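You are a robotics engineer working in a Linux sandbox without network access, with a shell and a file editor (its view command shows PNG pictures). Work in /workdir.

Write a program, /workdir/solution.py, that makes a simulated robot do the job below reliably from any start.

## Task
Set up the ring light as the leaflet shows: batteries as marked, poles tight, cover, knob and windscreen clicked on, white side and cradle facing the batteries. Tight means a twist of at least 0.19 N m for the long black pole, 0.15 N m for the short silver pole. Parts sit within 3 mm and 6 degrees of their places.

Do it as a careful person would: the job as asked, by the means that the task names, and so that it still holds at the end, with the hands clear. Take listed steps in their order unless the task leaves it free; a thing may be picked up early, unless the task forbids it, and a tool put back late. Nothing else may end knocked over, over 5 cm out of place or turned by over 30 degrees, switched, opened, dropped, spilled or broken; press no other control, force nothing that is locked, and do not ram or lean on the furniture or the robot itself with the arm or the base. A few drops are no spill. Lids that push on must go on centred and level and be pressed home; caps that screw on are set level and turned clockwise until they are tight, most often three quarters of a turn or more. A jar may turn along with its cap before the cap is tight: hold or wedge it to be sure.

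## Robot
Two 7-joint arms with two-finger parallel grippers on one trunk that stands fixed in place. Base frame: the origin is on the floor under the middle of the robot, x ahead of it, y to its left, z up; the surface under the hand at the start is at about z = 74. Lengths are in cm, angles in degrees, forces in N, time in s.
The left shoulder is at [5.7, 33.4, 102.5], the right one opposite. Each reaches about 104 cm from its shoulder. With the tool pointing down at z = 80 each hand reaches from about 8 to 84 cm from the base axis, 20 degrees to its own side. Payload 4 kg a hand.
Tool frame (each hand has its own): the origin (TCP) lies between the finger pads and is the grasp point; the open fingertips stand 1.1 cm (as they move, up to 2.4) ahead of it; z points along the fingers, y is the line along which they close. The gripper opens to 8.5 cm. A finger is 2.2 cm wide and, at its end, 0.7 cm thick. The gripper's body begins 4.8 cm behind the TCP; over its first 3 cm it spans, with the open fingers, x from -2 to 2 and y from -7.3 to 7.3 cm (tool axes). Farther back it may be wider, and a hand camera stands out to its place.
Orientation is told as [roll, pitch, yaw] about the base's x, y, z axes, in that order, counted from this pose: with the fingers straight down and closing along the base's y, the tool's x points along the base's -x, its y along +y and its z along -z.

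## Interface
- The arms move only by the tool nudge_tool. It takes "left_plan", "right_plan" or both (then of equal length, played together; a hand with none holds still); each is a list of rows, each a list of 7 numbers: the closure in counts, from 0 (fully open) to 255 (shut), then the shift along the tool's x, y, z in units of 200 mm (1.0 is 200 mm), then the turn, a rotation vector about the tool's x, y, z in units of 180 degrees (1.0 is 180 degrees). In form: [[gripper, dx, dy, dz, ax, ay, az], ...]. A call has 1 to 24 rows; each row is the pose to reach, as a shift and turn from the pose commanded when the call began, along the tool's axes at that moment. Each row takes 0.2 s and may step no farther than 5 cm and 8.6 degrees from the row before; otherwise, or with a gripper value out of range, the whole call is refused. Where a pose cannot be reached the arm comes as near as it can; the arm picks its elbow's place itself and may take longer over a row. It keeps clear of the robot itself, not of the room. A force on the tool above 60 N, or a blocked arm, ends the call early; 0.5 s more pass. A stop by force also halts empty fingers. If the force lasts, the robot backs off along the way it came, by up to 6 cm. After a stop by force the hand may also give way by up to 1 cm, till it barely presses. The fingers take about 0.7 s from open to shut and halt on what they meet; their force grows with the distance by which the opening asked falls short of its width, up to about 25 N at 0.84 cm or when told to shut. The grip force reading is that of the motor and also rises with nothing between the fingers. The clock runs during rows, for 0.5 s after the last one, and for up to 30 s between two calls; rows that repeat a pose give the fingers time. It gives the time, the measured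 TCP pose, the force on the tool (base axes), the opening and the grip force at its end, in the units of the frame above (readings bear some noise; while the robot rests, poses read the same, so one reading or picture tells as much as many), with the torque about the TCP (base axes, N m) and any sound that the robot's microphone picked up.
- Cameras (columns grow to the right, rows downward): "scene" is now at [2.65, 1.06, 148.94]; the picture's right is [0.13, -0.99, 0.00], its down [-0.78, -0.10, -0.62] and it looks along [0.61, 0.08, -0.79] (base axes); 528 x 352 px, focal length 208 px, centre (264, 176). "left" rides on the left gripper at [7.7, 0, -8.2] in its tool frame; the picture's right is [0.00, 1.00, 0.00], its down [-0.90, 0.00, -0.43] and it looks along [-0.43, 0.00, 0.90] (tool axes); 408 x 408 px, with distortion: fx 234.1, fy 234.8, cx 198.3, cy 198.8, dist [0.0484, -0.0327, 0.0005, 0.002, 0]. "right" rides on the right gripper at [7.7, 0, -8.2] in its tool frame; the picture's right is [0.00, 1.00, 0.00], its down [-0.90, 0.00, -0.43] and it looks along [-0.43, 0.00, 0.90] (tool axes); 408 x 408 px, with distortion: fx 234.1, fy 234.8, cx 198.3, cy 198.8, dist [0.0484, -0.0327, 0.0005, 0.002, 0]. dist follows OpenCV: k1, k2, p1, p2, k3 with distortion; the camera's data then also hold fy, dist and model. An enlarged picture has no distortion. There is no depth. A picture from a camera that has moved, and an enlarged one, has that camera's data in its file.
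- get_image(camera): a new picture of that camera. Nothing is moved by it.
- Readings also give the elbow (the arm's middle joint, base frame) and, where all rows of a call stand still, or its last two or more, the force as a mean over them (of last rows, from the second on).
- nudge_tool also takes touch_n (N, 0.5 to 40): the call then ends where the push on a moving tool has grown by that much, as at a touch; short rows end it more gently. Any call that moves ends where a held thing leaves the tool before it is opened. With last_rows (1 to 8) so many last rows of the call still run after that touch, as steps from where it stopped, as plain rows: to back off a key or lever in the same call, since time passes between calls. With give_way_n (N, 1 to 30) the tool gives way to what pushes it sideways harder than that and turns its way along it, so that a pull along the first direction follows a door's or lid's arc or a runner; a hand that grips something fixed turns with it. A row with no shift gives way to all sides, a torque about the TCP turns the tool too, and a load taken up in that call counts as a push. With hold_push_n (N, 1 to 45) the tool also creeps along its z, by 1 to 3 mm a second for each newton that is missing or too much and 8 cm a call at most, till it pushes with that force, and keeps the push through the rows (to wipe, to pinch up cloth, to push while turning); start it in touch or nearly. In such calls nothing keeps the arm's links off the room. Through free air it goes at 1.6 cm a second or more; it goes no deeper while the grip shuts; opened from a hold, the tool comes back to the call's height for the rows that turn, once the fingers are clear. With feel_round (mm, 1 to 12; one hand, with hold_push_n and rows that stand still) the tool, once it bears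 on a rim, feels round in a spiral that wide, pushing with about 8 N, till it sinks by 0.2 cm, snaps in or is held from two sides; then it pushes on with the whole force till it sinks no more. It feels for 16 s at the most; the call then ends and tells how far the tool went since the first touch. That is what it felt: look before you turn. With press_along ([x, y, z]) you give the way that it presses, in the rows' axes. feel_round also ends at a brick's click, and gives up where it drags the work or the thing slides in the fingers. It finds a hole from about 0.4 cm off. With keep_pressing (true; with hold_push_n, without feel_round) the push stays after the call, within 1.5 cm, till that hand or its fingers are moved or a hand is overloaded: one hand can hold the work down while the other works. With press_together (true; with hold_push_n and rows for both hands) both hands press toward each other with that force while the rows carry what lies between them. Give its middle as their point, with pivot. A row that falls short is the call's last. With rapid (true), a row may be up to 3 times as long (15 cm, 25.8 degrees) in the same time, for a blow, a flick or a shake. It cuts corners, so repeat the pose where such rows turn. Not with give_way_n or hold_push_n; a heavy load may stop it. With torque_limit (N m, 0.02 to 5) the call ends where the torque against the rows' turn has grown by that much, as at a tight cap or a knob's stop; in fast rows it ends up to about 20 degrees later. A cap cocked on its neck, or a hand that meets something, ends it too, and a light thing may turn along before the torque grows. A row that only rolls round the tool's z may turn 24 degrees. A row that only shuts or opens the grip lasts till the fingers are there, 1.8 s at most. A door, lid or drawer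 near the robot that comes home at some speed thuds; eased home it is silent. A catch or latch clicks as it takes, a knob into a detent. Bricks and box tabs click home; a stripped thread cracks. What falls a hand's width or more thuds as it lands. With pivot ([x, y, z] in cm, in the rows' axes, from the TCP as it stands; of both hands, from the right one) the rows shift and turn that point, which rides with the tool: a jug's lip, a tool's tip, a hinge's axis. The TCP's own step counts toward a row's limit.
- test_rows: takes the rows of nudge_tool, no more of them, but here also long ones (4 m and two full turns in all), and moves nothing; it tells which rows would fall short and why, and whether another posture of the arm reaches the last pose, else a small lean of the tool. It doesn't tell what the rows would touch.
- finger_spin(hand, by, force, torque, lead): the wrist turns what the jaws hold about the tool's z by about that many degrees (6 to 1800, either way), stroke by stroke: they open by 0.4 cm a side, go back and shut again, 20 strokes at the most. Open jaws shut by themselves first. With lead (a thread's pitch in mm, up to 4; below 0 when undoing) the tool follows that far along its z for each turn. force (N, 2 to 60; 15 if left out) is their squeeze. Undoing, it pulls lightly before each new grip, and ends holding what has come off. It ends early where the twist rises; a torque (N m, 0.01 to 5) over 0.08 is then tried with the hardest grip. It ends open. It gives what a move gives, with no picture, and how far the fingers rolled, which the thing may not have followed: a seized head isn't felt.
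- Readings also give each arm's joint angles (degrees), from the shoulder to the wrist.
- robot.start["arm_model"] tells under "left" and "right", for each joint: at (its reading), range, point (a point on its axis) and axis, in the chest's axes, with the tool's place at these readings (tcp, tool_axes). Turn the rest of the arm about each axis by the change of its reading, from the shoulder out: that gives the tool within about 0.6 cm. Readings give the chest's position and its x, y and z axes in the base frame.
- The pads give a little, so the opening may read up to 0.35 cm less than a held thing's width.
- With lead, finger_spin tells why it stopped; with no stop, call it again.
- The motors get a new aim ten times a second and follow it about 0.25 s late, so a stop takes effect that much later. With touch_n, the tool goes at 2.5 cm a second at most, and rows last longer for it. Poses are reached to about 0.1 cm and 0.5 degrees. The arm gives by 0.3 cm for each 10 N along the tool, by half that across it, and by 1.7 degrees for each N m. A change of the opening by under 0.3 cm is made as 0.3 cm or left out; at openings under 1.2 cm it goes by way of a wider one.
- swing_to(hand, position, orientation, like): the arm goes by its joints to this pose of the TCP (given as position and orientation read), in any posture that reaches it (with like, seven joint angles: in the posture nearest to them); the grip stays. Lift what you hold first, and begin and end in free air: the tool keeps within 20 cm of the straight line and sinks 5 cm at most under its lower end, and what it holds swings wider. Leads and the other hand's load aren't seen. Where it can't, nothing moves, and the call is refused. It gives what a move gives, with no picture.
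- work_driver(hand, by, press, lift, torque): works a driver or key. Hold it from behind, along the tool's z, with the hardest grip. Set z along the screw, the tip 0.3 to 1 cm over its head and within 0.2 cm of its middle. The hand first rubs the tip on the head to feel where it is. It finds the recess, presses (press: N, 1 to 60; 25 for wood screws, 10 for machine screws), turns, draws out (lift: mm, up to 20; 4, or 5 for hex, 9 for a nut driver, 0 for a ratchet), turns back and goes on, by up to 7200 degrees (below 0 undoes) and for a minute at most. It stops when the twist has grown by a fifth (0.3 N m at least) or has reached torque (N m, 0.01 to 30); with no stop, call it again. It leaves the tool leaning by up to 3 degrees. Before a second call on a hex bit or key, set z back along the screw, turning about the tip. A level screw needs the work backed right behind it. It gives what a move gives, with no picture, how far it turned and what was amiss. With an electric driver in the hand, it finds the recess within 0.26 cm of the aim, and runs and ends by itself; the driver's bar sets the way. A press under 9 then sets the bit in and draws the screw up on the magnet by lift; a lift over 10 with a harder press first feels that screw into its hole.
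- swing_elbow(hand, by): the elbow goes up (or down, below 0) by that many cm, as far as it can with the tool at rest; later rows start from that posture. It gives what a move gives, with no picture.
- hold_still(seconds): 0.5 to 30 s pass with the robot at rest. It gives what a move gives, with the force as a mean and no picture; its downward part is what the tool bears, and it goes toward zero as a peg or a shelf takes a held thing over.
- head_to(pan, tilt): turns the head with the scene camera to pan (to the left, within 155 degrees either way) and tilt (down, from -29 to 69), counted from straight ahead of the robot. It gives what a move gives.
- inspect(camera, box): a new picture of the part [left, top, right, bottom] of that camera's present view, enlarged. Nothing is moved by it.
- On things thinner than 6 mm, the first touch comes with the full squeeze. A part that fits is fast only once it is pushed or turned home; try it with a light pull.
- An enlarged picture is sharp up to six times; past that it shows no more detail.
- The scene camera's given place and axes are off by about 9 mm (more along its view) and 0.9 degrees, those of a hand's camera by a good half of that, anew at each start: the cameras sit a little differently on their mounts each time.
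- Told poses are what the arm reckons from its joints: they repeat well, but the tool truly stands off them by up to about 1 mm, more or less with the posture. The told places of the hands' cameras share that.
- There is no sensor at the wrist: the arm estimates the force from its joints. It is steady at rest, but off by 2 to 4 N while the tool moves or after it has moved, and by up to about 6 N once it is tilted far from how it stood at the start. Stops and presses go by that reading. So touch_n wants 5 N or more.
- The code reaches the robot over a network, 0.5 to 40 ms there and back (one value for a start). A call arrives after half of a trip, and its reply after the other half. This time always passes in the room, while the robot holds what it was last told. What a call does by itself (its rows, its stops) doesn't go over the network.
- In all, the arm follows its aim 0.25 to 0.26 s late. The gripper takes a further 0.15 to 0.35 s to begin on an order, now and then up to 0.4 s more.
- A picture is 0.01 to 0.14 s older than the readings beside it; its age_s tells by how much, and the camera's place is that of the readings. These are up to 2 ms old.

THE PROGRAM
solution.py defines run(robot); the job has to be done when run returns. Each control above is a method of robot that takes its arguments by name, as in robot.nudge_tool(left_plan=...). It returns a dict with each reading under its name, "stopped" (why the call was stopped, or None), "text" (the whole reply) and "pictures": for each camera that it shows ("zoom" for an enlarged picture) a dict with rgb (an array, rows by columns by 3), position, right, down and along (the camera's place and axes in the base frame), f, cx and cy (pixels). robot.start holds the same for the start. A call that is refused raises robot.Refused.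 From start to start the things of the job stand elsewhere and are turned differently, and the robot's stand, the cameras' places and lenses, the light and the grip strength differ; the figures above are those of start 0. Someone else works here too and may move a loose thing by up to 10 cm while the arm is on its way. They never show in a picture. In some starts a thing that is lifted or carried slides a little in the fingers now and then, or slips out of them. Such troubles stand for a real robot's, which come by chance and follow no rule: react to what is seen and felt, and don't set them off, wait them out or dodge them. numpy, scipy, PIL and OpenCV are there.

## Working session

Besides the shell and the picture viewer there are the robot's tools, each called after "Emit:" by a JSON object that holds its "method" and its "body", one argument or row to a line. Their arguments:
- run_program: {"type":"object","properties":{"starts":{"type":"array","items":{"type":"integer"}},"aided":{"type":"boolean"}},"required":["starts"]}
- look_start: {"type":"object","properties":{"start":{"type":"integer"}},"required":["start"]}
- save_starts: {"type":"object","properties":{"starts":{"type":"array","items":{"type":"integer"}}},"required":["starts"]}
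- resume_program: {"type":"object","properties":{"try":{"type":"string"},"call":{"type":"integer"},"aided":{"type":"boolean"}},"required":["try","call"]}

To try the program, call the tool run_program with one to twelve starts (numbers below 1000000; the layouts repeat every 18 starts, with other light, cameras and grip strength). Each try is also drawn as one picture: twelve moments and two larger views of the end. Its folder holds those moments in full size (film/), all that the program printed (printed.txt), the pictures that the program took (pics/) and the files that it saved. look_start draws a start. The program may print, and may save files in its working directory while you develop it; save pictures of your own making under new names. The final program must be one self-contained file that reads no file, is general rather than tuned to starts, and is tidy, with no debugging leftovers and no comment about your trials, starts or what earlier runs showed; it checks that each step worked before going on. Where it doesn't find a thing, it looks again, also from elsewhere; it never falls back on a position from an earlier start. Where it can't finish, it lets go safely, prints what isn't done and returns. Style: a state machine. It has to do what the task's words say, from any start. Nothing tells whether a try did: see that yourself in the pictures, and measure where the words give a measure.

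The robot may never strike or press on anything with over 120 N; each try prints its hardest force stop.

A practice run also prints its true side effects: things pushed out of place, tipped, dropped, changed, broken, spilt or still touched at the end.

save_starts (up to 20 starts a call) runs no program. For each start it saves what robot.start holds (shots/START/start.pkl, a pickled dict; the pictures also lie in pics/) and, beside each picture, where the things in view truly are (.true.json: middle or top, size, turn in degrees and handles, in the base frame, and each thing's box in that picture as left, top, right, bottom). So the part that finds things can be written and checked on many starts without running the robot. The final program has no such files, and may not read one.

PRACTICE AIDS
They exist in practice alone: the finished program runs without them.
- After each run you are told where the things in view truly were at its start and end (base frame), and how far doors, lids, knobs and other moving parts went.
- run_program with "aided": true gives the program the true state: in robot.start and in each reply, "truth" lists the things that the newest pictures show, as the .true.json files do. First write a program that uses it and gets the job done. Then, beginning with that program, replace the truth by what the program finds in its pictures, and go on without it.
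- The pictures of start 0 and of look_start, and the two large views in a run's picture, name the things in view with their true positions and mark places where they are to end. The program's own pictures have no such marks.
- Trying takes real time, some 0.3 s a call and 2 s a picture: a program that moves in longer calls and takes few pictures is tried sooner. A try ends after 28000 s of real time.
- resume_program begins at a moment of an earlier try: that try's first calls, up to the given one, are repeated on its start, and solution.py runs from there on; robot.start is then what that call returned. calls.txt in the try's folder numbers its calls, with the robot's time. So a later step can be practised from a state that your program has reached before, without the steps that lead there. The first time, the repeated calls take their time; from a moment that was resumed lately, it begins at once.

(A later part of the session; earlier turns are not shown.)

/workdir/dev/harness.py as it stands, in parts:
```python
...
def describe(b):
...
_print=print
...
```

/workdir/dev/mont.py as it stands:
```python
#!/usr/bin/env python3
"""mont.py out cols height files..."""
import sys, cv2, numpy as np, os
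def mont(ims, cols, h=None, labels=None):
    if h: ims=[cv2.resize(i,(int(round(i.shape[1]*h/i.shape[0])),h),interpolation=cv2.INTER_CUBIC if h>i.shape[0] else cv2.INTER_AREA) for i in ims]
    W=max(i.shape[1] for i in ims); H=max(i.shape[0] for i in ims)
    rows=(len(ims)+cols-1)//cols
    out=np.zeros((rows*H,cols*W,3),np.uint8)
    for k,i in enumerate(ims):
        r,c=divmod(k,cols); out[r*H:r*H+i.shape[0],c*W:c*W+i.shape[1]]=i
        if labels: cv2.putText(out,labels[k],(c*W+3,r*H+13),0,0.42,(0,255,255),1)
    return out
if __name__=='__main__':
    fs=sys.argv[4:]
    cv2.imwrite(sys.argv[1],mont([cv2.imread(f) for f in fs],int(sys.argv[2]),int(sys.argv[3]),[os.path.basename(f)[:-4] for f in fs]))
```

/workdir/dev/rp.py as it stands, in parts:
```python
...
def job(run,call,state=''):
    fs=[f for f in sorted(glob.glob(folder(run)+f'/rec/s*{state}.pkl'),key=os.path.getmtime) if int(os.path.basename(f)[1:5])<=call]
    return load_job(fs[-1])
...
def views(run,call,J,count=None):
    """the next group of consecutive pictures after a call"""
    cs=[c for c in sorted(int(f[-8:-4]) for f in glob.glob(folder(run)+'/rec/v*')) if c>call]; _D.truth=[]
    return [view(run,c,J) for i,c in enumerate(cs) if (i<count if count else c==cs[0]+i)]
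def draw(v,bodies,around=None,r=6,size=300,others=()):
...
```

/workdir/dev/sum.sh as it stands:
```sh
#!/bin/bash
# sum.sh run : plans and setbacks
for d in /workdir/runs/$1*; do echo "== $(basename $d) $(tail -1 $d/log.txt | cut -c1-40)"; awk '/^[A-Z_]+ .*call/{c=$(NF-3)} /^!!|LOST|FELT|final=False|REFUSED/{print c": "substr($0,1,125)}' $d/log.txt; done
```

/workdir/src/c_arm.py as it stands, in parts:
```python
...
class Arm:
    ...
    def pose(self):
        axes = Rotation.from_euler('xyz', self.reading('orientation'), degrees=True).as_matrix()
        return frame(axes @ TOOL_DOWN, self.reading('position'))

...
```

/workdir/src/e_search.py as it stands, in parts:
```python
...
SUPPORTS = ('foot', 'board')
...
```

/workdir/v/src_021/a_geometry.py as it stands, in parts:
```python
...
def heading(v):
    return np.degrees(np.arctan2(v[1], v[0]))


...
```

```bash
cd /workdir && dev/sum.sh 024 | cut -c1-200 | head -60; du -sh runs/024_*; grep -n -E '^[A-Z_]+ ' runs/024_start13/log.txt | head -8;  grep -n -E '^[A-Z_]+ ' runs/024_start15/log.txt | head -8
```

```text
== 024_start10 END real 1033
49: !! grip, battery: the fingers missed the battery
57:   LOST battery
250: !! approach, crossbar: the crossbar is not where it was
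322:   plan ring right final=False cost 11.0 w 2.1 tilt 0>0 grip [ 0.   -0.   17.93] pick [ 63.05 -27.    93.07] put [ 51.16 -13.9
350:   plan black pole right final=False cost 6.5 w 2.5 tilt 15>15 grip [ 1.41 -0.    3.12] pick [ 71.41 -29.13  76.66] put [49.09
422:   plan ring right final=False cost 2.6 w 2.1 tilt 0>0 grip [ 0.   -0.   17.93] pick [ 51.16 -13.99  93.07] put [ 63.14 -27.01
640: !! The ring light is set up.
== 024_start11 END real 1076
294:   plan ring right final=False cost 4.8 w 2.1 tilt 15>15 grip [ 6.29 -0.   13.83] pick [ 76.2  -32.26  88.95] put [ 58.88 -17.
400: !! choose, microphone: no grip was found
440: !! choose, microphone: no grip was found
476: !! choose, microphone: no grip was found
512: !! choose, microphone: no grip was found
548: !! choose, microphone: no grip was found
584: !! choose, microphone: no grip was found
586: !! halted 9
== 024_start13   adopt battery [0.42 0.39 0.39 0.38 0.3
40:   LOST board
40:   LOST crossbar
40:   LOST cover
40:   LOST windscreen
40:   LOST knob
40:   LOST battery
40:   LOST battery
40:   LOST battery
76:   LOST crossbar
76:   LOST cover
76:   LOST battery
76:   LOST battery
76:   LOST battery
112:   LOST crossbar
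112:   LOST cover
112:   LOST battery
112:   LOST battery
112:   LOST battery
148:   LOST crossbar
148:   LOST cover
148:   LOST battery
148:   LOST battery
148:   LOST battery
184:   LOST crossbar
184:   LOST cover
184:   LOST battery
184:   LOST battery
184:   LOST battery
220:   LOST crossbar
220:   LOST cover
220:   LOST battery
220:   LOST battery
220:   LOST battery
256:   LOST crossbar
256:   LOST cover
256:   LOST battery
256:   LOST battery
256:   LOST battery
292:   LOST crossbar
292:   LOST cover
292:   LOST battery
292:   LOST battery
141M	runs/024_start10
115M	runs/024_start11
2.4G	runs/024_start13
124M	runs/024_start14
2.2G	runs/024_start15
126M	runs/024_start7
1:SURVEY battery call 0 t=0 real 0
34:CHOOSE battery call 40 t=58 real 231
57:SURVEY battery call 42 t=58 real 243
79:CHOOSE battery call 76 t=123 real 321
97:SURVEY battery call 78 t=123 real 333
116:CHOOSE battery call 112 t=188 real 394
133:SURVEY battery call 114 t=188 real 407
152:CHOOSE battery call 148 t=251 real 470
1:SURVEY battery call 0 t=0 real 0
34:CHOOSE battery call 40 t=60 real 226
58:SURVEY battery call 42 t=60 real 239
97:CHOOSE battery call 110 t=188 real 385
121:SURVEY battery call 112 t=188 real 390
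160:CHOOSE battery call 180 t=295 real 525
184:SURVEY battery call 182 t=295 real 529
224:CHOOSE battery call 250 t=402 real 668
```

```bash
cd /workdir && cat src/f_scene.py
```

```text
# ----------------------------------------------------------------------------- keeping track of things

# The things are looked for in this order: what is found hides no later thing's edges by mistake.
KIT = ('foot', 'board', 'board', 'ring', 'cradle', 'crossbar', 'cover', 'windscreen', 'knob',
       'battery', 'battery', 'battery', 'black pole', 'microphone', 'silver pole')
MICROPHONE_BARREL, MICROPHONE_PEG = Shape(*SHAPES['microphone'].solids[:-1]), Shape(SHAPES['microphone'].solids[-1])
STILL_THERE = 0.22
SNUG = (0.06, 0.06, 0.04, 0.7, 0.7, 2.5)
PINCHED = (0.4, 0.04, 0.4, 0.7, 4.0, 1.0)


def rolled(body, views, others):
    """A microphone's pose, turned about its axis so that the square peg fits the views."""
    options, others = [(0.35, body.pose)], [*others, Body('barrel', MICROPHONE_BARREL, body.pose)]
    for angle in range(-45, 45, 15) if body.name == 'microphone' else ():
        peg = Body('peg', MICROPHONE_PEG, body.pose @ turn(angle * EZ))
        fit({peg: stiffness((0.06, 0.06, 0.1, 0.3, 0.3, 15), peg.pose[:3, :3])}, views, others,
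            np.repeat(NARROWING[-4:], 2))
        options.append((support(peg, views, others)[0] - 0.002 * apart(peg.pose, body.pose)[1],
                        frame_along(body.pose[:3, 2], peg.pose[:3, 0], body.pose[:3, 3])))
    return ranked(options)[0][1]


class Scene:
    """Where the things are, as last seen; a thing that isn't found has no pose."""

    def __init__(self):
        self.things = [Body(name, SHAPES[name]) for name in KIT]
        self.foot, self.fixtures, self.phantoms = self.things[0], [], []
        self.mounted, self.skews = {}, {}
        self.polarity = {step: 0.0 for step in STEPS if step.name == 'battery'}

    @property
    def found(self):
        return [thing for thing in self.things if thing.pose is not None]

    @property
    def missing(self):
        return [thing for thing in self.things if thing.pose is None]

    @property
    def loose(self):
        return [thing for thing in self.found if thing.name not in SUPPORTS and thing not in self.mounted.values()]

    def named(self, *names):
        return [body for body in self.around() if body.name in names]

    def around(self, part=None):
        """Everything that is known to be in the way, apart from one part."""
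        return [body for body in (*self.found, *self.fixtures) if body is not part]

    def seat(self, step):
        """The pose in which a step's part belongs."""
        for earlier, part in self.mounted.items():
            if earlier.name == step.parent:
                return part.pose @ invert(earlier.seat) @ step.seat
        pose = self.foot.pose @ step.seat
        if self.polarity.get(step, 0) < 0:
            return turned_about(pose, apply(pose, SHAPES[step.name].centre), 180 * EZ)
        return pose

    def mount(self, step, part):
        self.mounted[step] = part
        self.note_skews([step])

    def note_skews(self, steps):
        """Keeps how far mounted parts are turned in their seats, and centres all of them there."""
        for step, part in self.mounted.items():
            seat = self.seat(step)
            if step in steps and step.name in SYMMETRY:
                self.skews[step] = turn_of(invert(seat) @ respun(part.name, part.pose, seat))[2]
            part.pose = seat @ turn(self.skews.get(step, 0) * EZ)

    def square_up(self, name):
        """Takes a mounted part to be turned straight in its seat."""
        self.skews.update((step, 0) for step in self.mounted if step.name == name)
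        self.note_skews([])

    def coming(self):
        """The parts that are still to be mounted, in their order, as they will then sit."""
        return [Body(step.name, SHAPES[step.name], self.seat(step)) for step in STEPS if step not in self.mounted]

    def forget(self, thing):
        for lost in (thing, *(self.mounted.values() if thing is self.foot else ())):
            lost.pose = None

    def mistrust(self, name, place):
        """Notes a place where other things may have been taken for a part."""
        if name in DRAB:
            self.phantoms.append((name, place))

    def review(self, views):
        """Forgets the things that are seen to be gone from their places; tells whether there were none."""
        count = len(self.found)
        for thing in [*self.named(*SUPPORTS), *self.loose]:
            others = self.around(thing)
            backing, samples = support(thing, views, others)
            log('    review', thing.name, round(backing, 2), samples, quiet=backing > 0.35 or samples < 30)  # dev
            if samples >= 30 and backing < STILL_THERE:
                nudged = thing.at(thing.pose)
                fit({nudged: stiffness(LEVEL)}, views, others, NARROWING[1:])
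                if support(nudged, views, others)[0] < least_credit(thing.name):
                    log('  LOST', thing.name)  # dev
                    self.forget(thing)
        return len(self.found) == count

    def take_stock(self, views, doubted=None):
        """Finds what is missing or in doubt, and learns from the foot and boards how the cameras sit."""
        for view in views:
            view.camera.learn_white(view.rgb)
        self.review(views)
        for thing in self.things:
            if (thing.pose is None or thing is doubted) and thing not in self.mounted.values():
                self.locate(thing, views)
                if thing.name in SUPPORTS:
                    self.calibrate(views, (0.7, 0.6, 0.5, 0.4, *NARROWING))
        self.calibrate(views, NARROWING)
        self.place_fixtures(views)
        if self.foot.pose is not None:
            self.read_bays(views)

    def locate(self, thing, views, area=WORK_AREA, tries=8):
        """Looks for a thing all over an area, and where it was; tells whether it is found."""
        known = [other for other in self.around(thing) if other.name != 'behind']
        search = Search(thing.name, views, known, area, [place for name, place in self.phantoms if name == thing.name])
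        stayed = [search.fitted(thing.pose, level) for level in (True, False) if thing.pose is not None]
        results = search.results(tries, [(1.08 * credit, body) for credit, body in stayed])
        credit, best = ranked([(0, None), *results])[0]
        log('  adopt', thing.name, np.array([r[0] for r in results[:5]]), best and describe(best))  # dev
        if credit < least_credit(thing.name):
            self.forget(thing)
            return False
        pose = rolled(best, views, self.around(thing))
        thing.pose = pose if thing.pose is None else respun(thing.name, pose, thing.pose)
        return True

    def calibrate(self, views, scatters):
        supports = self.named(*SUPPORTS)
        if supports:
            fit({body: stiffness(LEVEL) for body in supports}, views, self.found, scatters, 'cameras')
        if self.foot in supports:
            self.note_skews([])

    def place_fixtures(self, views):
        """Finds which board bears the holders and which the racks, and bars the room behind the work."""
        boards, self.fixtures = self.named('board'), []
        for name in ('holders', 'racks')[:len(boards)]:
            options = [(Body(name, SHAPES[name], board.pose @ spin), board) for board in boards for spin in spins('board')]
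            fixture, board = max(options, key=lambda option: support(option[0], views, self.found)[0])
            self.fixtures.append(fixture)
            boards.remove(board)
        back = max((placed_balls(thing)[:, 0].max() + (8 if thing.name == 'board' else 3) for thing in self.found),
                   default=WORK_AREA[1][0])
        self.fixtures.append(Body('behind', Shape(Box((40, 160), (0, 12), 'any')), shift(back + 20, 0, TABLE_HEIGHT)))

    def read_bays(self, views):
        """Adds up, for each empty bay, how clearly its mark is orange toward the foot's +x."""
        for step in self.polarity.keys() - self.mounted.keys():
            along = np.array([-2.0, -1.6, -1.2, 1.2, 1.6, 2.0])
            middle = apply(step.seat, SHAPES['battery'].centre) * (1, 1, 0) + PLATE_TOP * EZ
            points = apply(self.foot.pose, middle + np.outer(along, EX))
            for view in views:
                tint = view.at(view.likely('orange') - view.likely('green'), view.project(points)[0])
                self.polarity[step] += np.sum(tint * np.sign(along) * view.sees(points, self.found))
        log('  polarity', np.array(list(self.polarity.values())))  # dev

    def relocate(self, part, views):
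        """Finds a loose part anew, close to where it is thought to be; tells whether it is there."""
        reach = 2.5 + part.shape.radius / 4
        return self.locate(part, views, (part.centre[:2] - reach, part.centre[:2] + reach), 5)

    def measure_assembly(self, views):
        """Fits the foot and what is mounted on it; tells whether they are still there."""
        fit({self.foot: stiffness((0.3, 0.3, 0.005, 0.02, 0.02, 2))}, views, self.found)
        self.note_skews([])
        parts = list(self.mounted.values())
        if parts:
            fit({part: stiffness(SNUG) for part in parts}, views, self.found)
            self.note_skews(self.mounted)
        backing, samples = np.transpose([support(body, views, self.found) for body in (self.foot, *parts)])
        log('    assembly', describe(self.foot), backing, samples.astype(int), np.array(list(self.skews.values())))  # dev
        return backing @ samples >= STILL_THERE * samples.sum()

    def measure(self, part, tie, views, anchors):
        """Fits a part while each view is matched to the anchors, so that it is placed well relative to them."""
        fit({part: tie, **{anchor: stiffness(FIXED) for anchor in anchors}}, views, self.found, NARROWING[1:], 'views')
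        return support(part, views, self.found)

    def measure_held(self, part, tool, views, anchors):
        """Fits a part that may have slid or turned between the fingers; tells how well the views bear it out."""
        tie, others, options = stiffness(PINCHED, tool[:3, :3]), self.around(part), []
        slips = [np.zeros(6)] + [size * np.array(way) for size in (-2, -1, 1, 2) for way in (
            (0.7, 0, 0, 0, 0, 0), (0, 0, 0.7, 0, 0, 0), (0, 0, 0, 0, min(15, 60 / part.shape.radius), 0))]
        for slip in slips:
            guess = part.at(tool @ nudge(slip) @ invert(tool) @ part.pose)
            fit({guess: tie}, views, others)
            distance, angle = apart(guess.pose, part.pose, part.shape.centre)
            doubt = 0.06 * slip.any() + 0.03 * distance + 0.002 * angle
            options.append((support(guess, views, others)[0] - doubt, guess))
        first = options[0][0]  # dev
        part.pose = ranked(options)[0][1].pose
        log('    slips %.2f best %.2f' % (first, ranked(options)[0][0]))  # dev
        backing, _ = self.measure(part, tie, views, anchors)
        part.pose = rolled(part, views, others)
        return backing
```

```bash
cd /workdir
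for s in 13 15; do python - <<E
import glob,os,re
for f in glob.glob('runs/024_start$s/rec/*')+glob.glob('runs/024_start$s/pics/*'):
    n=int(re.findall(r'\d+',os.path.basename(f))[0])
    if n>260: os.remove(f)
E
done; du -sh runs/024_start1[35]; sed -n 1,80p runs/024_start13/log.txt | grep -v '      #' | cut -c1-170; echo; sed -n 1,122p runs/024_start15/log.txt | grep -v '      #' | cut -c1-170
```

```text
54M	runs/024_start13
56M	runs/024_start15
SURVEY battery call 0 t=0 real 0
  adopt foot [0.46 0.33 0.31 0.31 0.31] [68.58 -2.84 77.81] yaw -92.8 tilt 0.1 | err [0.08 0.16 0.01] yaw -90 tilt 0
  adopt board [0.46 0.46 0.41 0.33 0.32] [ 67.23 -27.03  74.56] yaw -83.7 tilt 0.1
  adopt board [0.41 0.41 0.34 0.34 0.34] [68.5  20.4  74.56] yaw -83.0 tilt 0.1
  adopt ring [0.47 0.47 0.4  0.39 0.34] [ 74.03 -29.26  84.42] yaw -83.5 tilt 0.2 | err [0.03 0.04 0.02] yaw -83 tilt 0
  adopt cradle [0.45 0.42 0.42 0.35 0.33] [ 62.79 -35.12  79.61] yaw -83.9 tilt 0.0 | err [-0.01 -0.02  0.01] yaw -83 tilt 0
  adopt crossbar [0.5  0.5  0.46 0.46 0.46] [74.87 21.17 76.3 ] yaw 97.2 tilt 0.0 | err [0.07 0.07 0.  ] yaw -83 tilt 0
  adopt cover [0.52 0.52 0.48 0.48 0.33] [59.76 13.43 76.75] yaw 70.3 tilt 0.0 | err [0.06 0.13 0.05] yaw 70 tilt 0
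  adopt windscreen [0.41 0.41 0.41 0.4  0.4 ] [ 53.71 -16.93  76.32] yaw 19.9 tilt 23.2 | err [ 0.01  0.07 -0.08] yaw -91 tilt 22
  adopt knob [0.45 0.44 0.44 0.43 0.41] [62.78 34.12 74.89] yaw 2.3 tilt 0.0 | err [ 0.08  0.02 -0.01] yaw 108 tilt 0
  adopt battery [0.4  0.4  0.4  0.39 0.39] [68.88 22.92 75.79] yaw -93.8 tilt 90.0 | err [ 0.08  0.12 -0.01] yaw -94 tilt 72
  adopt battery [0.4  0.39 0.39 0.39 0.39] [57.87 22.11 75.81] yaw 115.4 tilt 90.0 | err [0.07 0.11 0.01] yaw 115 tilt 18
  adopt battery [0.39 0.39 0.39 0.39 0.39] [55.2  31.01 75.38] yaw 154.1 tilt 108.9 | err [0.1  0.11 0.08] yaw 154 tilt 24
  adopt black pole [0.72 0.68 0.68 0.59 0.54] [ 57.01 -45.48  75.24] yaw -108.1 tilt 90.0 | err [-0.09  0.02  0.04] yaw -18 tilt 90
  adopt microphone [0.6  0.55 0.55 0.41 0.39] [ 69.54 -18.81  79.34] yaw -17.2 tilt 0.0 | err [ 0.04 -0.01  0.04] yaw -26 tilt 0
  adopt silver pole [0.66 0.62 0.53 0.5  0.48] [ 72.36 -13.89  78.61] yaw 8.5 tilt 0.0 | err [0.06 0.11 0.01] yaw -118 tilt 0
  polarity [ 8.28 10.7  11.2 ]
CHOOSE battery call 40 t=58 real 231
    review foot 0.35 578
    review board 0.32 68
    review board 0.18 62
  LOST board
    review ring 0.26 117
    review cradle 0.17 116
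    review crossbar 0.07 154
  LOST crossbar
    review cover 0.05 90
  LOST cover
    review windscreen 0.09 31
  LOST windscreen
    review knob 0.04 30
  LOST knob
    review battery 0.14 45
  LOST battery
    review battery 0.1 44
  LOST battery
    review battery 0.08 43
  LOST battery
    review black pole 0.23 59
    review microphone 0.34 75
SURVEY battery call 42 t=58 real 243
  adopt board [0.45 0.45 0.35 0.34 0.31] [68.46 20.38 74.56] yaw 97.0 tilt 0.1
  adopt crossbar [0.51 0.51 0.47 0.47 0.47] [74.86 21.14 76.32] yaw -82.8 tilt 0.0 | err [0.06 0.04 0.02] yaw -83 tilt 0
  adopt cover [0.48 0.48 0.45 0.45 0.45] [59.73 13.41 76.76] yaw 70.3 tilt 0.0 | err [0.03 0.11 0.06] yaw 70 tilt 0
  adopt windscreen [0.41 0.41 0.41 0.41 0.4 ] [ 53.69 -16.92  76.35] yaw 1.0 tilt 21.0 | err [-0.01  0.08 -0.05] yaw -91 tilt 22
  adopt knob [0.46 0.46 0.45 0.45 0.43] [62.78 34.08 74.81] yaw -100.9 tilt 8.8 | err [ 0.08 -0.02 -0.09] yaw 108 tilt 0
  adopt battery [0.41 0.4  0.4  0.4  0.39] [68.87 22.88 75.8 ] yaw -93.5 tilt 90.0 | err [0.07 0.08 0.  ] yaw -94 tilt 72
  adopt battery [0.39 0.39 0.39 0.38 0.38] [55.21 30.97 75.4 ] yaw 154.2 tilt 108.9 | err [0.11 0.07 0.1 ] yaw 154 tilt 24
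  adopt battery [0.37 0.36 0.36 0.35 0.35] [57.84 22.06 75.82] yaw 115.0 tilt 90.0 | err [0.04 0.06 0.02] yaw 115 tilt 18
  polarity [15.03 18.84 19.66]
CHOOSE battery call 76 t=123 real 321
    review board 0.35 67

SURVEY battery call 0 t=0 real 0
  adopt foot [0.48 0.36 0.32 0.3  0.3 ] [58.68  7.17 77.72] yaw -92.8 tilt 0.1 | err [ 0.18  0.17 -0.08] yaw -90 tilt 0
  adopt board [0.51 0.51 0.51 0.51 0.32] [56.08 31.4  74.56] yaw 88.9 tilt 0.1 | err [-2.52 47.7  -0.94] yaw -83 tilt 0
  adopt board [0.52 0.52 0.34 0.34 0.32] [ 58.62 -16.36  74.54] yaw 96.6 tilt 0.0 | err [ 0.02 -0.06 -0.96] yaw -83 tilt 0
  adopt ring [0.53 0.5  0.34 0.33 0.32] [ 65.39 -18.59  84.42] yaw -83.3 tilt 0.1 | err [-0.01 -0.09  0.02] yaw -83 tilt 0
  adopt cradle [0.33 0.31 0.31 0.31 0.29] [ 54.24 -24.43  79.59] yaw -83.1 tilt 0.0 | err [ 0.04 -0.03 -0.01] yaw -83 tilt 0
  adopt crossbar [0.59 0.59 0.56 0.56 0.56] [62.95 40.63 76.28] yaw -93.5 tilt 0.0 | err [ 0.05  0.03 -0.02] yaw 86 tilt 0
  adopt cover [0.45 0.45 0.42 0.42 0.42] [52.88 23.01 76.73] yaw 171.0 tilt 0.0 | err [0.08 0.01 0.03] yaw -9 tilt 0
  adopt windscreen [0.48 0.42 0.41 0.37 0.32] [ 44.59 -19.59  75.69] yaw -162.7 tilt 90.0 | err [ 0.09  0.01 -0.01] yaw 107 tilt 90
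  adopt knob [0.47 0.47 0.47 0.46 0.46] [44.07 18.95 75.32] yaw -26.1 tilt 37.2 | err [-0.03  0.05 -0.08] yaw -93 tilt 32
  adopt battery [0.46 0.45 0.44 0.44 0.43] [47.29 49.24 74.68] yaw 8.8 tilt 90.0 | err [-0.01  0.04 -0.02] yaw 8 tilt 18
  adopt battery [0.45 0.43 0.43 0.43 0.43] [61.62 20.66 75.78] yaw 113.6 tilt 90.0 | err [ 0.02 -0.04 -0.02] yaw 114 tilt 18
  adopt battery [0.41 0.39 0.39 0.38 0.28] [50.14 47.51 74.68] yaw -130.7 tilt 90.0 | err [ 0.04  0.11 -0.02] yaw -130 tilt 18
  adopt black pole [0.54 0.51 0.5  0.5  0.5 ] [ 60.57 -34.55  75.25] yaw -74.0 tilt 90.0 | err [-0.03 -0.05 -0.05] yaw 16 tilt 90
  adopt microphone [0.58 0.53 0.53 0.38 0.37] [53.64 -7.34 79.32] yaw 6.9 tilt 0.0 | err [-0.06 -0.04  0.02] yaw 10 tilt 0
  adopt silver pole [0.48 0.47 0.47 0.47 0.47] [77.35 -6.06 75.25] yaw 12.8 tilt 90.0 | err [18.75 18.24 -3.35] yaw -10 tilt 0
  polarity [ 8.   10.88  8.8 ]
CHOOSE battery call 40 t=60 real 226
    review board 0.35 58
    review ring 0.15 113
  LOST ring
    review cradle 0.16 116
  LOST cradle
    review crossbar 0.11 199
  LOST crossbar
    review cover 0.17 180
  LOST cover
    review windscreen 0.08 45
  LOST windscreen
    review knob 0.1 44
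  LOST knob
    review battery 0.09 41
  LOST battery
    review battery 0.09 90
  LOST battery
    review battery 0.01 48
  LOST battery
    review black pole 0.06 44
  LOST black pole
    review microphone 0.1 73
  LOST microphone
SURVEY battery call 42 t=60 real 239
  adopt ring [0.53 0.5  0.41 0.39 0.37] [ 65.38 -18.59  84.4 ] yaw -83.1 tilt 0.0 | err [-0.02 -0.09  0.  ] yaw -83 tilt 0
  adopt cradle [0.33 0.31 0.31 0.24 0.23] [ 54.21 -24.46  79.58] yaw -83.6 tilt 0.0 | err [ 0.01 -0.06 -0.02] yaw -83 tilt 0
  adopt crossbar [0.58 0.58 0.55 0.54 0.54] [62.94 40.59 76.29] yaw 86.4 tilt 0.0 | err [ 0.04 -0.01 -0.01] yaw 86 tilt 0
  adopt cover [0.4  0.4  0.38 0.38 0.38] [52.84 22.99 76.73] yaw -9.0 tilt 0.0 | err [ 0.04 -0.01  0.03] yaw -9 tilt 0
  adopt windscreen [0.49 0.41 0.4  0.34 0.31] [ 44.55 -19.57  75.69] yaw -163.4 tilt 90.0 | err [ 0.05  0.03 -0.01] yaw 107 tilt 90
  adopt knob [0.47 0.47 0.47 0.47 0.46] [44.02 18.99 75.33] yaw -8.0 tilt 42.4 | err [-0.08  0.09 -0.07] yaw -93 tilt 32
  adopt battery [0.44 0.44 0.42 0.42 0.42] [61.6  20.65 75.79] yaw 112.9 tilt 90.0 | err [-0.   -0.05 -0.01] yaw 114 tilt 18
  adopt battery [0.44 0.42 0.42 0.42 0.39] [47.31 49.21 74.68] yaw 7.7 tilt 90.0 | err [ 0.01  0.01 -0.02] yaw 8 tilt 18
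  adopt battery [0.42 0.39 0.39 0.39 0.39] [50.13 47.47 74.68] yaw -130.5 tilt 90.0 | err [ 0.03  0.07 -0.02] yaw -130 tilt 18
  adopt black pole [0.35 0.35 0.34 0.32 0.3 ] [ 57.2  -33.33  76.06] yaw 111.3 tilt 81.2 | err [-3.4   1.17  0.76] yaw 16 tilt 90
  adopt microphone [0.57 0.53 0.53 0.41 0.38] [53.62 -7.33 79.31] yaw 7.4 tilt 0.0 | err [-0.08 -0.03  0.01] yaw 10 tilt 0
  polarity [14.5  19.61 17.4 ]
  adopt black pole [0.59 0.55 0.55 0.55 0.55] [ 60.55 -34.51  75.26] yaw -73.8 tilt 90.0 | err [-0.05 -0.01 -0.04] yaw 16 tilt 90
  polarity [27.24 34.71 31.37]
CHOOSE battery call 110 t=188 real 385
    review board 0.3 59
    review ring 0.16 112
  LOST ring
    review cradle 0.08 116
  LOST cradle
    review crossbar 0.11 197
  LOST crossbar
    review cover 0.18 180
  LOST cover
    review windscreen 0.06 45
  LOST windscreen
    review knob 0.1 44
  LOST knob
    review battery 0.09 90
  LOST battery
    review battery 0.14 41
  LOST battery
    review battery 0.02 48
  LOST battery
    review black pole 0.03 44
  LOST black pole
    review microphone 0.08 73
  LOST microphone
SURVEY battery call 112 t=188 real 390
```

```bash
cd /workdir && cat src/d_view.py && cat dev/rp.py
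```

```text
# ----------------------------------------------------------------------------- pictures

# For each colour: its ln(red / green) and ln(blue / green), their spread, and the
# brightness (white is 1) at which it is ruled out and at which it is fully likely.
COLOURS = {
    'green': ((-0.55, -0.36), 0.20, (0.05, 0.15)),
    'orange': ((0.55, -0.72), 0.19, (0.15, 0.30)),
    'red': ((0.95, -0.27), 0.28, (0.15, 0.30)),
    'yellow': ((0.28, -1.50), 0.40, (0.20, 0.40)),
    'teal': ((-0.90, 0.00), 0.27, (0.05, 0.15)),
    'wood': ((0.175, -0.33), 0.09, (0.15, 0.35)),
    'grey': ((0.00, 0.07), 0.04, (0.25, 0.45)),
    'white': ((0.00, 0.00), 0.15, (0.35, 0.55)),
    'dark': ((0.02, -0.03), 0.17, (0.72, 0.42)),
    'metal': ((0.05, -0.10), 0.50, (0.10, 0.40)),
}
DIRECTIONS = 8


class Camera:
    """What is learnt of a camera: how far it sits off its told place, and how it shows white."""

    def __init__(self, name):
        self.name, self.error, self.whites = name, np.zeros(6), []

    def learn_white(self, rgb):
        pixels = rgb[::4, ::4].reshape(-1, 3) + 4.0
        tint = length(np.log(pixels[:, [0, 2]] / pixels[:, 1:2]))
        pale = pixels[(tint < 0.2) & (pixels[:, 1] > 100) & (pixels.max(axis=1) < 250)]
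        if len(pale) > 500:
            self.whites.append(np.median(pale / pale[:, 1:2], axis=0) * np.median(pale[:, 1]))

    @property
    def white(self):
        return np.median(self.whites, axis=0) if self.whites else np.full(3, 175.0)


def told_pose(name, picture, arms):
    """A camera's pose as the robot tells it, with z along its view and x to the picture's right."""
    if name in arms:
        return arms[name].pose @ CAMERA_MOUNT
    return frame_along(picture['along'], picture['right'], picture['position'])


class View:
    """An enlarged (so undistorted) picture, and how the robot stood when it was taken."""

    def __init__(self, camera, picture, arms):
        self.camera, self.rgb, self.f = camera, picture['rgb'], float(picture['f'])
        self.middle = np.array([picture['cx'], picture['cy']]) - 0.5
        self.size = np.array(self.rgb.shape[1::-1])
        self.offset, self.maps = np.zeros(6), {}
        self.balls = np.vstack([arm.balls() for arm in arms.values()])
        self.told = told_pose(camera.name, picture, arms)

    @property
    def pose(self):
        return self.told @ nudge(self.camera.error + self.offset)

    def project(self, points):
        """The pixels of points and their depths."""
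        local = apply(invert(self.pose), points)
        return local[..., :2] / np.maximum(local[..., 2:], 0.1) * self.f + self.middle, local[..., 2]

    def contains(self, pixels, border=3):
        return np.all((pixels > border) & (pixels < self.size - 1 - border), axis=-1)

    def at(self, image, pixels):
        index = np.clip(np.rint(pixels), 0, self.size - 1).astype(int)
        return image[index[..., 1], index[..., 0]]

    def sees(self, points, bodies=()):
        """Per point: whether it is in the picture and hidden neither by the robot nor by the bodies."""
        pixels, depth = self.project(points)
        seen = self.contains(pixels) & (depth > 2) & (depth < self.at(self.robot_depth, pixels))
        eye = self.pose[:3, 3]
        for body in bodies:
            if seen.any():
                seen[seen] = ~body.hides(points[seen] + 0.3 * unit(eye - points[seen]), eye, 0.03)
        return seen

    def robot_depth(self):
        """Per pixel: the depth at which the robot itself is in the way."""
        depth = np.full(self.rgb.shape[:2], 1e3, np.float32)
        centres, radii = apply(invert(self.pose), self.balls[:, :3]), self.balls[:, 3] + 0.1
        angles = np.pi * spread(1.0, 0.14)
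        for index in np.argsort(-centres[:, 2]):
            centre, radius = centres[index], radii[index]
            if centre[2] > 0.5 and length(centre) > radius + 1:
                across, shrink = unit(np.cross(centre, EX)), 1 - (radius / length(centre)) ** 2
                circle = np.outer(np.cos(angles), across) + np.outer(np.sin(angles), np.cross(unit(centre), across))
                rim = centre * shrink + radius * np.sqrt(shrink) * circle
                pixels = rim[:, :2] / np.maximum(rim[:, 2:], 0.3) * self.f + self.middle
                cv2.fillConvexPoly(depth, np.clip(np.rint(pixels), -9000, 9000).astype(np.int32),
                                   float(centre[2] - radius))
        return depth

    def tone(self):
        return cv2.GaussianBlur(np.sqrt(self.rgb + np.float32(10)), (0, 0), 0.8)

    def likely(self, colour):
        """Per pixel: how well it matches a colour, from 0 to 1."""
        if colour not in self.maps and colour in COLOURS:
            centre, scatter, brightness = COLOURS[colour]
            rgb = (self.tone ** 2 - 6) / self.camera.white.astype(np.float32)
            miss = sum((np.log(rgb[..., channel] / rgb[..., 1]) - value) ** 2
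                       for channel, value in zip((0, 2), centre))
            self.maps[colour] = np.exp(-0.5 * miss / scatter ** 2) * ramp(rgb.max(axis=2), *brightness)
        return self.maps.get(colour, np.broadcast_to(np.float32(1), self.rgb.shape[:2]))

    def edge_maps(self, reach):
        """Per direction and pixel: how clear an edge lies within reach pixels, from 0 to 255."""
        if reach not in self.maps:
            dx, dy = (cv2.Sobel(self.tone, -1, *order, scale=1 / 8) for order in ((1, 0), (0, 1)))
            xx, xy, yy = dot(dx, dx), dot(dx, dy), dot(dy, dy)
            angles = np.pi * np.arange(DIRECTIONS, dtype=np.float32) / DIRECTIONS
            slopes = np.array([np.sqrt(np.abs(c * c * xx + 2 * c * s * xy + s * s * yy))
                               for c, s in zip(np.cos(angles), np.sin(angles))])
            across = np.maximum(slopes - np.roll(slopes, DIRECTIONS // 2, axis=0) - 0.03, 0)
            disc = cv2.getStructuringElement(cv2.MORPH_ELLIPSE, (2 * reach - 1,) * 2)
            self.maps[reach] = np.array([
                cv2.GaussianBlur(cv2.dilate((255 * edge / (edge + 0.12)).astype(np.uint8), disc), (0, 0), reach / 2)
                for edge in across])
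        return self.maps[reach]

    def busy(self):
        """Per pixel: how many edges lie around it, from 0 to 1."""
        return self.edge_maps(6).mean(axis=0) / 160

    def nearest_edges(self, pixels, normals, scatter):
        """Per sample: how far along its normal the picture's edge lies, and how sure that is."""
        steps = np.arange(-int(3 * scatter + 3), int(3 * scatter + 4))
        spots = (pixels[:, None] + steps[:, None] * normals[:, None]).astype(np.float32)
        along = (normals[:, None, ::-1] * (-1.5, 1.5)).astype(np.float32)
        profile = sum(cv2.remap(self.tone, spots + side * along, None, cv2.INTER_LINEAR,
                                borderMode=cv2.BORDER_REPLICATE) for side in (-1, 0, 1)) / 3
        slope = length(profile[:, 2:] - profile[:, :-2]) / 2
        before, here, after = slope[:, :-2], slope[:, 1:-1], slope[:, 2:]
        peak = (here >= before) & (here > after) & (here > 0.08)
        offset = steps[2:-2] + np.where(peak, (before - after) / np.minimum(before - 2 * here + after, -1e-6) / 2, 0)
        weight = peak * here ** 2 / (here ** 2 + 0.09) * np.exp(-0.5 * (offset / scatter) ** 2)
        total = weight.sum(axis=1)
        return (weight * offset).sum(axis=1) / (total + 1e-9), total / (total + 0.2)


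class Eyes:
    """Takes enlarged pictures with the head's and the hands' cameras."""

    def __init__(self, link, arms):
        self.link, self.arms, self.lenses = link, arms, link.robot.start['pictures']
        self.cameras = {name: Camera(name) for name in ('scene', *arms)}
        eye, along = (np.array(self.lenses['scene'][key]) for key in ('position', 'along'))
        self.gaze = eye + along * (TABLE_HEIGHT - eye[2]) / along[2]

    def shoot(self, name, box):
        reply = self.link.call('inspect', camera=name, box=[int(round(value)) for value in box])
        return View(self.cameras[name], reply['pictures']['zoom'], self.arms)

    def wide(self, name):
        return self.shoot(name, (0, 0, *self.lenses[name]['rgb'].shape[1::-1]))

    def zoomed(self, point, radius, names=None):
        """Views of a ball, one from each camera that faces it."""
        views = []
        for name in names or self.cameras:
            lens = self.lenses[name]
            local = apply(invert(told_pose(name, lens, self.arms)), point)
            size, scale = np.array(lens['rgb'].shape[1::-1]), lens['f'] / max(local[2], 0.1)
            pixel = local[:2] * scale + (lens['cx'], lens['cy'])
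            if np.all(np.abs(pixel - size / 2) < 0.55 * size):
                half = size * np.clip(radius * scale / size[1], 1 / 12, 1 / 2)
                middle = np.clip(pixel, half, size - half)
                views.append(self.shoot(name, (*middle - half, *middle + half)))
        return views

    def overview(self):
        """The head's views of the left and right half of the work."""
        return [view for side in SIDES.values()
                for view in self.zoomed((60, self.gaze[1] + 24 * side, TABLE_HEIGHT + 2), 23, ['scene'])]


# ----------------------------------------------------------------------------- fitting shapes to edges

# How far a pose may stray in a fit: along and about the axes, as standard deviations.
FREE = (1.0, 1.0, 1.0, 15, 15, 15)
LEVEL = (1.0, 1.0, 0.02, 0.1, 0.1, 15)
FIXED = (1e-3,) * 6
MOUNT_SLACK = (0.5, 0.5, 0.7, 0.7, 0.7, 0.7)
VIEW_SLACK = {'cameras': (0.03, 0.03, 0.03, 0.06, 0.06, 0.06), 'views': (0.08, 0.08, 0.08, 0.15, 0.15, 0.15)}
NARROWING = (0.35, 0.25, 0.18, 0.12, 0.08, 0.05, 0.04)


class Sighting:
    """The edges of one body that one view shows."""

    def __init__(self, body, view, others=()):
        self.body, self.view = body, view
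        index, points, normals, outline = body.shape.visible_edges(apply(invert(body.pose), view.pose[:3, 3]))
        seen = view.sees(apply(body.pose, points), [other for other in others if other is not body])
        self.points, self.normals = points[seen], normals[seen]
        self.tangents, self.colours = body.shape.rows[index[seen], 3:6], body.shape.colours[index[seen]]
        self.votes = outline[seen] * np.where(body.shape.kinds[index[seen]] == 'mouth', 3, 1)

    def measure(self, scatter):
        """Per sample: the edge's miss in pixels, its weight, and its gradients by body and camera pose."""
        view, camera = self.view, self.view.pose
        relative = invert(camera) @ self.body.pose
        local = apply(relative, self.points)
        across = np.cross(local, self.tangents @ relative[:3, :3].T)
        scale = view.f / local[:, 2:]
        gradient = across / length(across[:, :2])[:, None] * scale
        miss, sure = view.nearest_edges(local[:, :2] * scale + view.middle, unit(across[:, :2]),
                                        max(0.9, scatter * scale.mean()))
        placed = gradient @ camera[:3, :3].T
        lever = apply(self.body.pose, self.points) - self.body.centre
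        return (miss, sure, np.hstack([placed, np.radians(np.cross(lever, placed))]),
                -np.hstack([gradient, np.radians(np.cross(local, gradient))]), max(0.8, 0.035 * scale.mean()))

    def agreement(self):
        """Per outline sample: how well the picture bears it out with an edge and the right colour."""
        miss, sure, _, _, noise = self.measure(0.06)
        inside = self.view.project(apply(self.body.pose, self.points - 0.27 * self.normals))[0]
        colour = np.zeros(len(miss))
        for name in set(self.colours):
            colour[self.colours == name] = self.view.at(self.view.likely(name), inside[self.colours == name])
        edge = np.minimum(sure / 0.7, 1) * np.exp(-0.25 * (miss / noise) ** 2)
        return np.repeat(edge * (0.3 + 0.7 * colour), self.votes)


def sightings(bodies, views, others):
    found = [Sighting(body, view, others) for body in bodies for view in views if within_view(body, view)]
    return [sighting for sighting in found if len(sighting.points) > 4]


def within_view(body, view):
    pixel, depth = view.project(body.centre)
    return depth > 3 and view.contains(pixel, -view.f * body.shape.radius / depth)


def support(body, views, others=()):
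    """How well the views bear out a body's pose, from 0 to 1, and on how many edge samples that rests."""
    votes = np.concatenate([[], *[sighting.agreement() for sighting in sightings([body], views, others)]])
    return votes.sum() / (len(votes) + 4), len(votes)


def stiffness(slack, axes=np.eye(3)):
    """The information matrix of a slack that is given along some axes."""
    both = np.kron(np.eye(2), axes)
    return both @ np.diag(1 / np.square(slack)) @ both.T


def fit(priors, views, others=(), scatters=NARROWING, adjust=None):
    """Moves bodies onto the edges in the views.

    priors maps each body to the stiffness that ties it to its present pose. With adjust='views'
    each view's pose is fitted as well, and with adjust='cameras' mainly the cameras' mounts.
    """
    cameras = list(dict.fromkeys(view.camera for view in views)) if adjust == 'cameras' else []
    free = [*priors, *(views if adjust else ()), *cameras]
    slots = {thing: np.arange(6) + 6 * number for number, thing in enumerate(free)}
    strayed = {body: np.zeros(6) for body in priors}
    for number, scatter in enumerate(scatters):
        if number % 3 == 0:
            seen = sightings(priors, views, dict.fromkeys([*priors, *others]))
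        normal, target = np.zeros((6 * len(free),) * 2), np.zeros(6 * len(free))
        for sighting in seen:
            miss, sure, by_body, by_camera, noise = sighting.measure(scatter)
            terms = [(slots[thing], gradient) for thing, gradient in (
                (sighting.body, by_body), (sighting.view, by_camera), (sighting.view.camera, by_camera))
                if thing in slots]
            columns, gradients = np.concatenate([t[0] for t in terms]), np.hstack([t[1] for t in terms])
            weighted = gradients.T * sure / (3 * noise ** 2)
            normal[np.ix_(columns, columns)] += weighted @ gradients
            target[columns] += weighted @ miss
        ties = [(body, priors[body], strayed[body]) for body in priors]
        ties += [(view, stiffness(VIEW_SLACK[adjust]), view.offset) for view in views if adjust]
        ties += [(camera, stiffness(MOUNT_SLACK), camera.error) for camera in cameras]
        for thing, tie, state in ties:
            normal[np.ix_(slots[thing], slots[thing])] += tie
            target[slots[thing]] -= tie @ state
        step = np.linalg.solve(normal, target)
        for thing, _, state in ties:
            state += step[slots[thing]]
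        for body in priors:
            change = step[slots[body]]
            body.pose = shift(*change[:3]) @ turned_about(body.pose, body.centre, change[3:])
"""offline access to recorded tries"""
import os
os.environ['OMP_NUM_THREADS']=os.environ['OPENBLAS_NUM_THREADS']='1'
import glob,sys
sys.path.insert(0,'/workdir/dev')
from mont import mont
for f in sorted(glob.glob('/workdir/src/*.py'))+['/workdir/dev/harness.py']: exec(compile(open(f).read(),f,'exec'))
def folder(run): return glob.glob(f'/workdir/runs/{run}' if '_' in run else f'/workdir/runs/{run}_*')[0]
def states(run): return [os.path.basename(f)[1:-4] for f in sorted(glob.glob(folder(run)+'/rec/s*'))]
def job(run,call,state=''):
    fs=[f for f in sorted(glob.glob(folder(run)+f'/rec/s*{state}.pkl'),key=os.path.getmtime) if int(os.path.basename(f)[1:5])<=call]
    return load_job(fs[-1])
def view(run,call,J):
    name,c,read,truth=pickle.load(open(folder(run)+'/rec/v%04d.pkl'%call,'rb')); c['rgb']=cv2.imdecode(c['rgb'],1)
    J.link.readings=read; _D.truth=_D.truth+truth; return View(J.eyes.cameras[name],c,J.arms)
def views(run,call,J,count=None):
    """the next group of consecutive pictures after a call"""
    cs=[c for c in sorted(int(f[-8:-4]) for f in glob.glob(folder(run)+'/rec/v*')) if c>call]; _D.truth=[]
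    return [view(run,c,J) for i,c in enumerate(cs) if (i<count if count else c==cs[0]+i)]
def draw(v,bodies,around=None,r=6,size=300,others=()):
    im=v.rgb[:,:,::-1].copy(); k=1; o=np.zeros(2)
    if around is not None:
        p,z=v.project(np.array(around,float)); w=r*v.f/z; k=size/2/w; o=p-w
        im=cv2.warpAffine(im,np.array([[k,0,-k*o[0]],[0,k,-k*o[1]]]),(size,size),flags=cv2.INTER_CUBIC)
    for b in bodies:
        for s in sightings([b],[v],[*bodies,*others]):
            for u in (v.project(apply(b.pose,s.points))[0]-o)*k: cv2.circle(im,(int(u[0]*16),int(u[1]*16)),12,(255,0,255),-1,cv2.LINE_AA,4)
    return im
def why(arm,start,goal,bodies,balls,other,n=6):
    hang=max((balls[:,3]-balls[:,:3]@p[2,:3]).max() for p in(start,goal))
    for vias in itertools.islice(detours(start,goal,hang,False),n):
        P=path_over(arm,start,goal,vias); g=clearance(bodies,P,balls,3.); a=arm_gaps(arm,P,other,other.pose); s=arm.strain(P)
        print(len(P),'strain inf',np.flatnonzero(np.isinf(s))[[0,-1]] if np.isinf(s).any() else None,'gaps',g[[0,g.argmin(),-1]],g.argmin(),'arm',a[[0,a.argmin(),-1]])
```

```bash
cd /workdir && cat > /tmp/a.py <<'E'
exec(open('/workdir/dev/rp.py').read())
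ims=[]
for run in ('024_start13','024_start15'):
    J=job(run,40,'CHOOSE')
    _print({k:c.error for k,c in J.eyes.cameras.items()}, describe(J.scene.foot))
    for b in J.scene.found: _print(b.name,b.centre,heading(b.pose[:,0])) if b.name in SUPPORTS else 0
    vs=views(run,40,J,2)
    ims+=[cv2.resize(draw(v,J.scene.found),(780,520)) for v in vs]
    _print([v.f for v in vs],vs[0].rgb.shape)
for run in ('024_start10','024_start14','024_start7','024_start11'):
    J=job(run,40,'CHOOSE')
    _print({k:c.error for k,c in J.eyes.cameras.items()})
cv2.imwrite('/workdir/v/a.png',mont(ims,2))
E
python /tmp/a.py
```

```text
{'scene': array([ 0.18,  0.8 , -1.09,  1.19,  0.01, -5.1 ]), 'left': array([ 0.18,  0.11,  0.77, -0.  ,  0.02,  0.18]), 'right': array([-0.17, -0.36, -0.62, -0.18,  0.12,  0.1 ])} [68.59 -2.99 77.8 ] yaw -90.1 tilt 0.4
foot [68.59 -2.99 77.8 ] -90.10791281439626
board [ 67.22 -27.05  74.57] -83.68710666906166
board [68.47 20.4  74.56] -82.99075976956341
[701.4, 717.4] (352, 528, 3)
{'scene': array([-0.01,  0.58, -3.26,  0.36,  0.35, -0.91]), 'left': array([ 0.05,  0.15,  0.02, -0.24, -0.05,  0.59]), 'right': array([ 0.32, -0.58, -0.  , -0.25, -0.12,  0.29])} [58.52  7.01 77.74] yaw -90.0 tilt 0.1 | err [-9.98 10.01 -0.06] yaw -90 tilt 0
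foot [58.52  7.01 77.74] -90.00978885752916
board [56.07 31.38 74.55] 88.78692156225526
board [ 58.62 -16.35  74.53] 96.53100133690793
[760.6, 688.8] (352, 528, 3)
{'scene': array([ 0.19,  0.39, -1.71,  0.88, -0.55, -0.43]), 'left': array([-0.29,  0.37,  0.16, -0.17, -0.2 ,  0.01]), 'right': array([-0.14,  0.14,  0.83,  0.07,  0.04,  0.55])}
{'scene': array([-1.27,  0.59, -0.57,  0.63, -0.25,  0.11]), 'left': array([ 0.32,  0.44, -0.41, -0.02, -0.23, -0.09]), 'right': array([ 0.25, -0.28,  0.16, -0.43, -0.16,  0.01])}
{'scene': array([ 0.03,  0.5 , -2.34, -0.49,  0.23,  0.71]), 'left': array([ 0.66,  0.06, -0.38,  0.04, -0.54,  0.41]), 'right': array([-0.25,  0.05,  0.49, -0.73, -0.18,  0.35])}
{'scene': array([ 0.39,  0.03, -0.21, -0.45,  0.04, -0.24]), 'left': array([ 0.43, -0.08, -0.41, -0.16,  0.25, -0.48]), 'right': array([-0.03,  0.24, -0.04, -0.05,  0.03,  0.18])}
```

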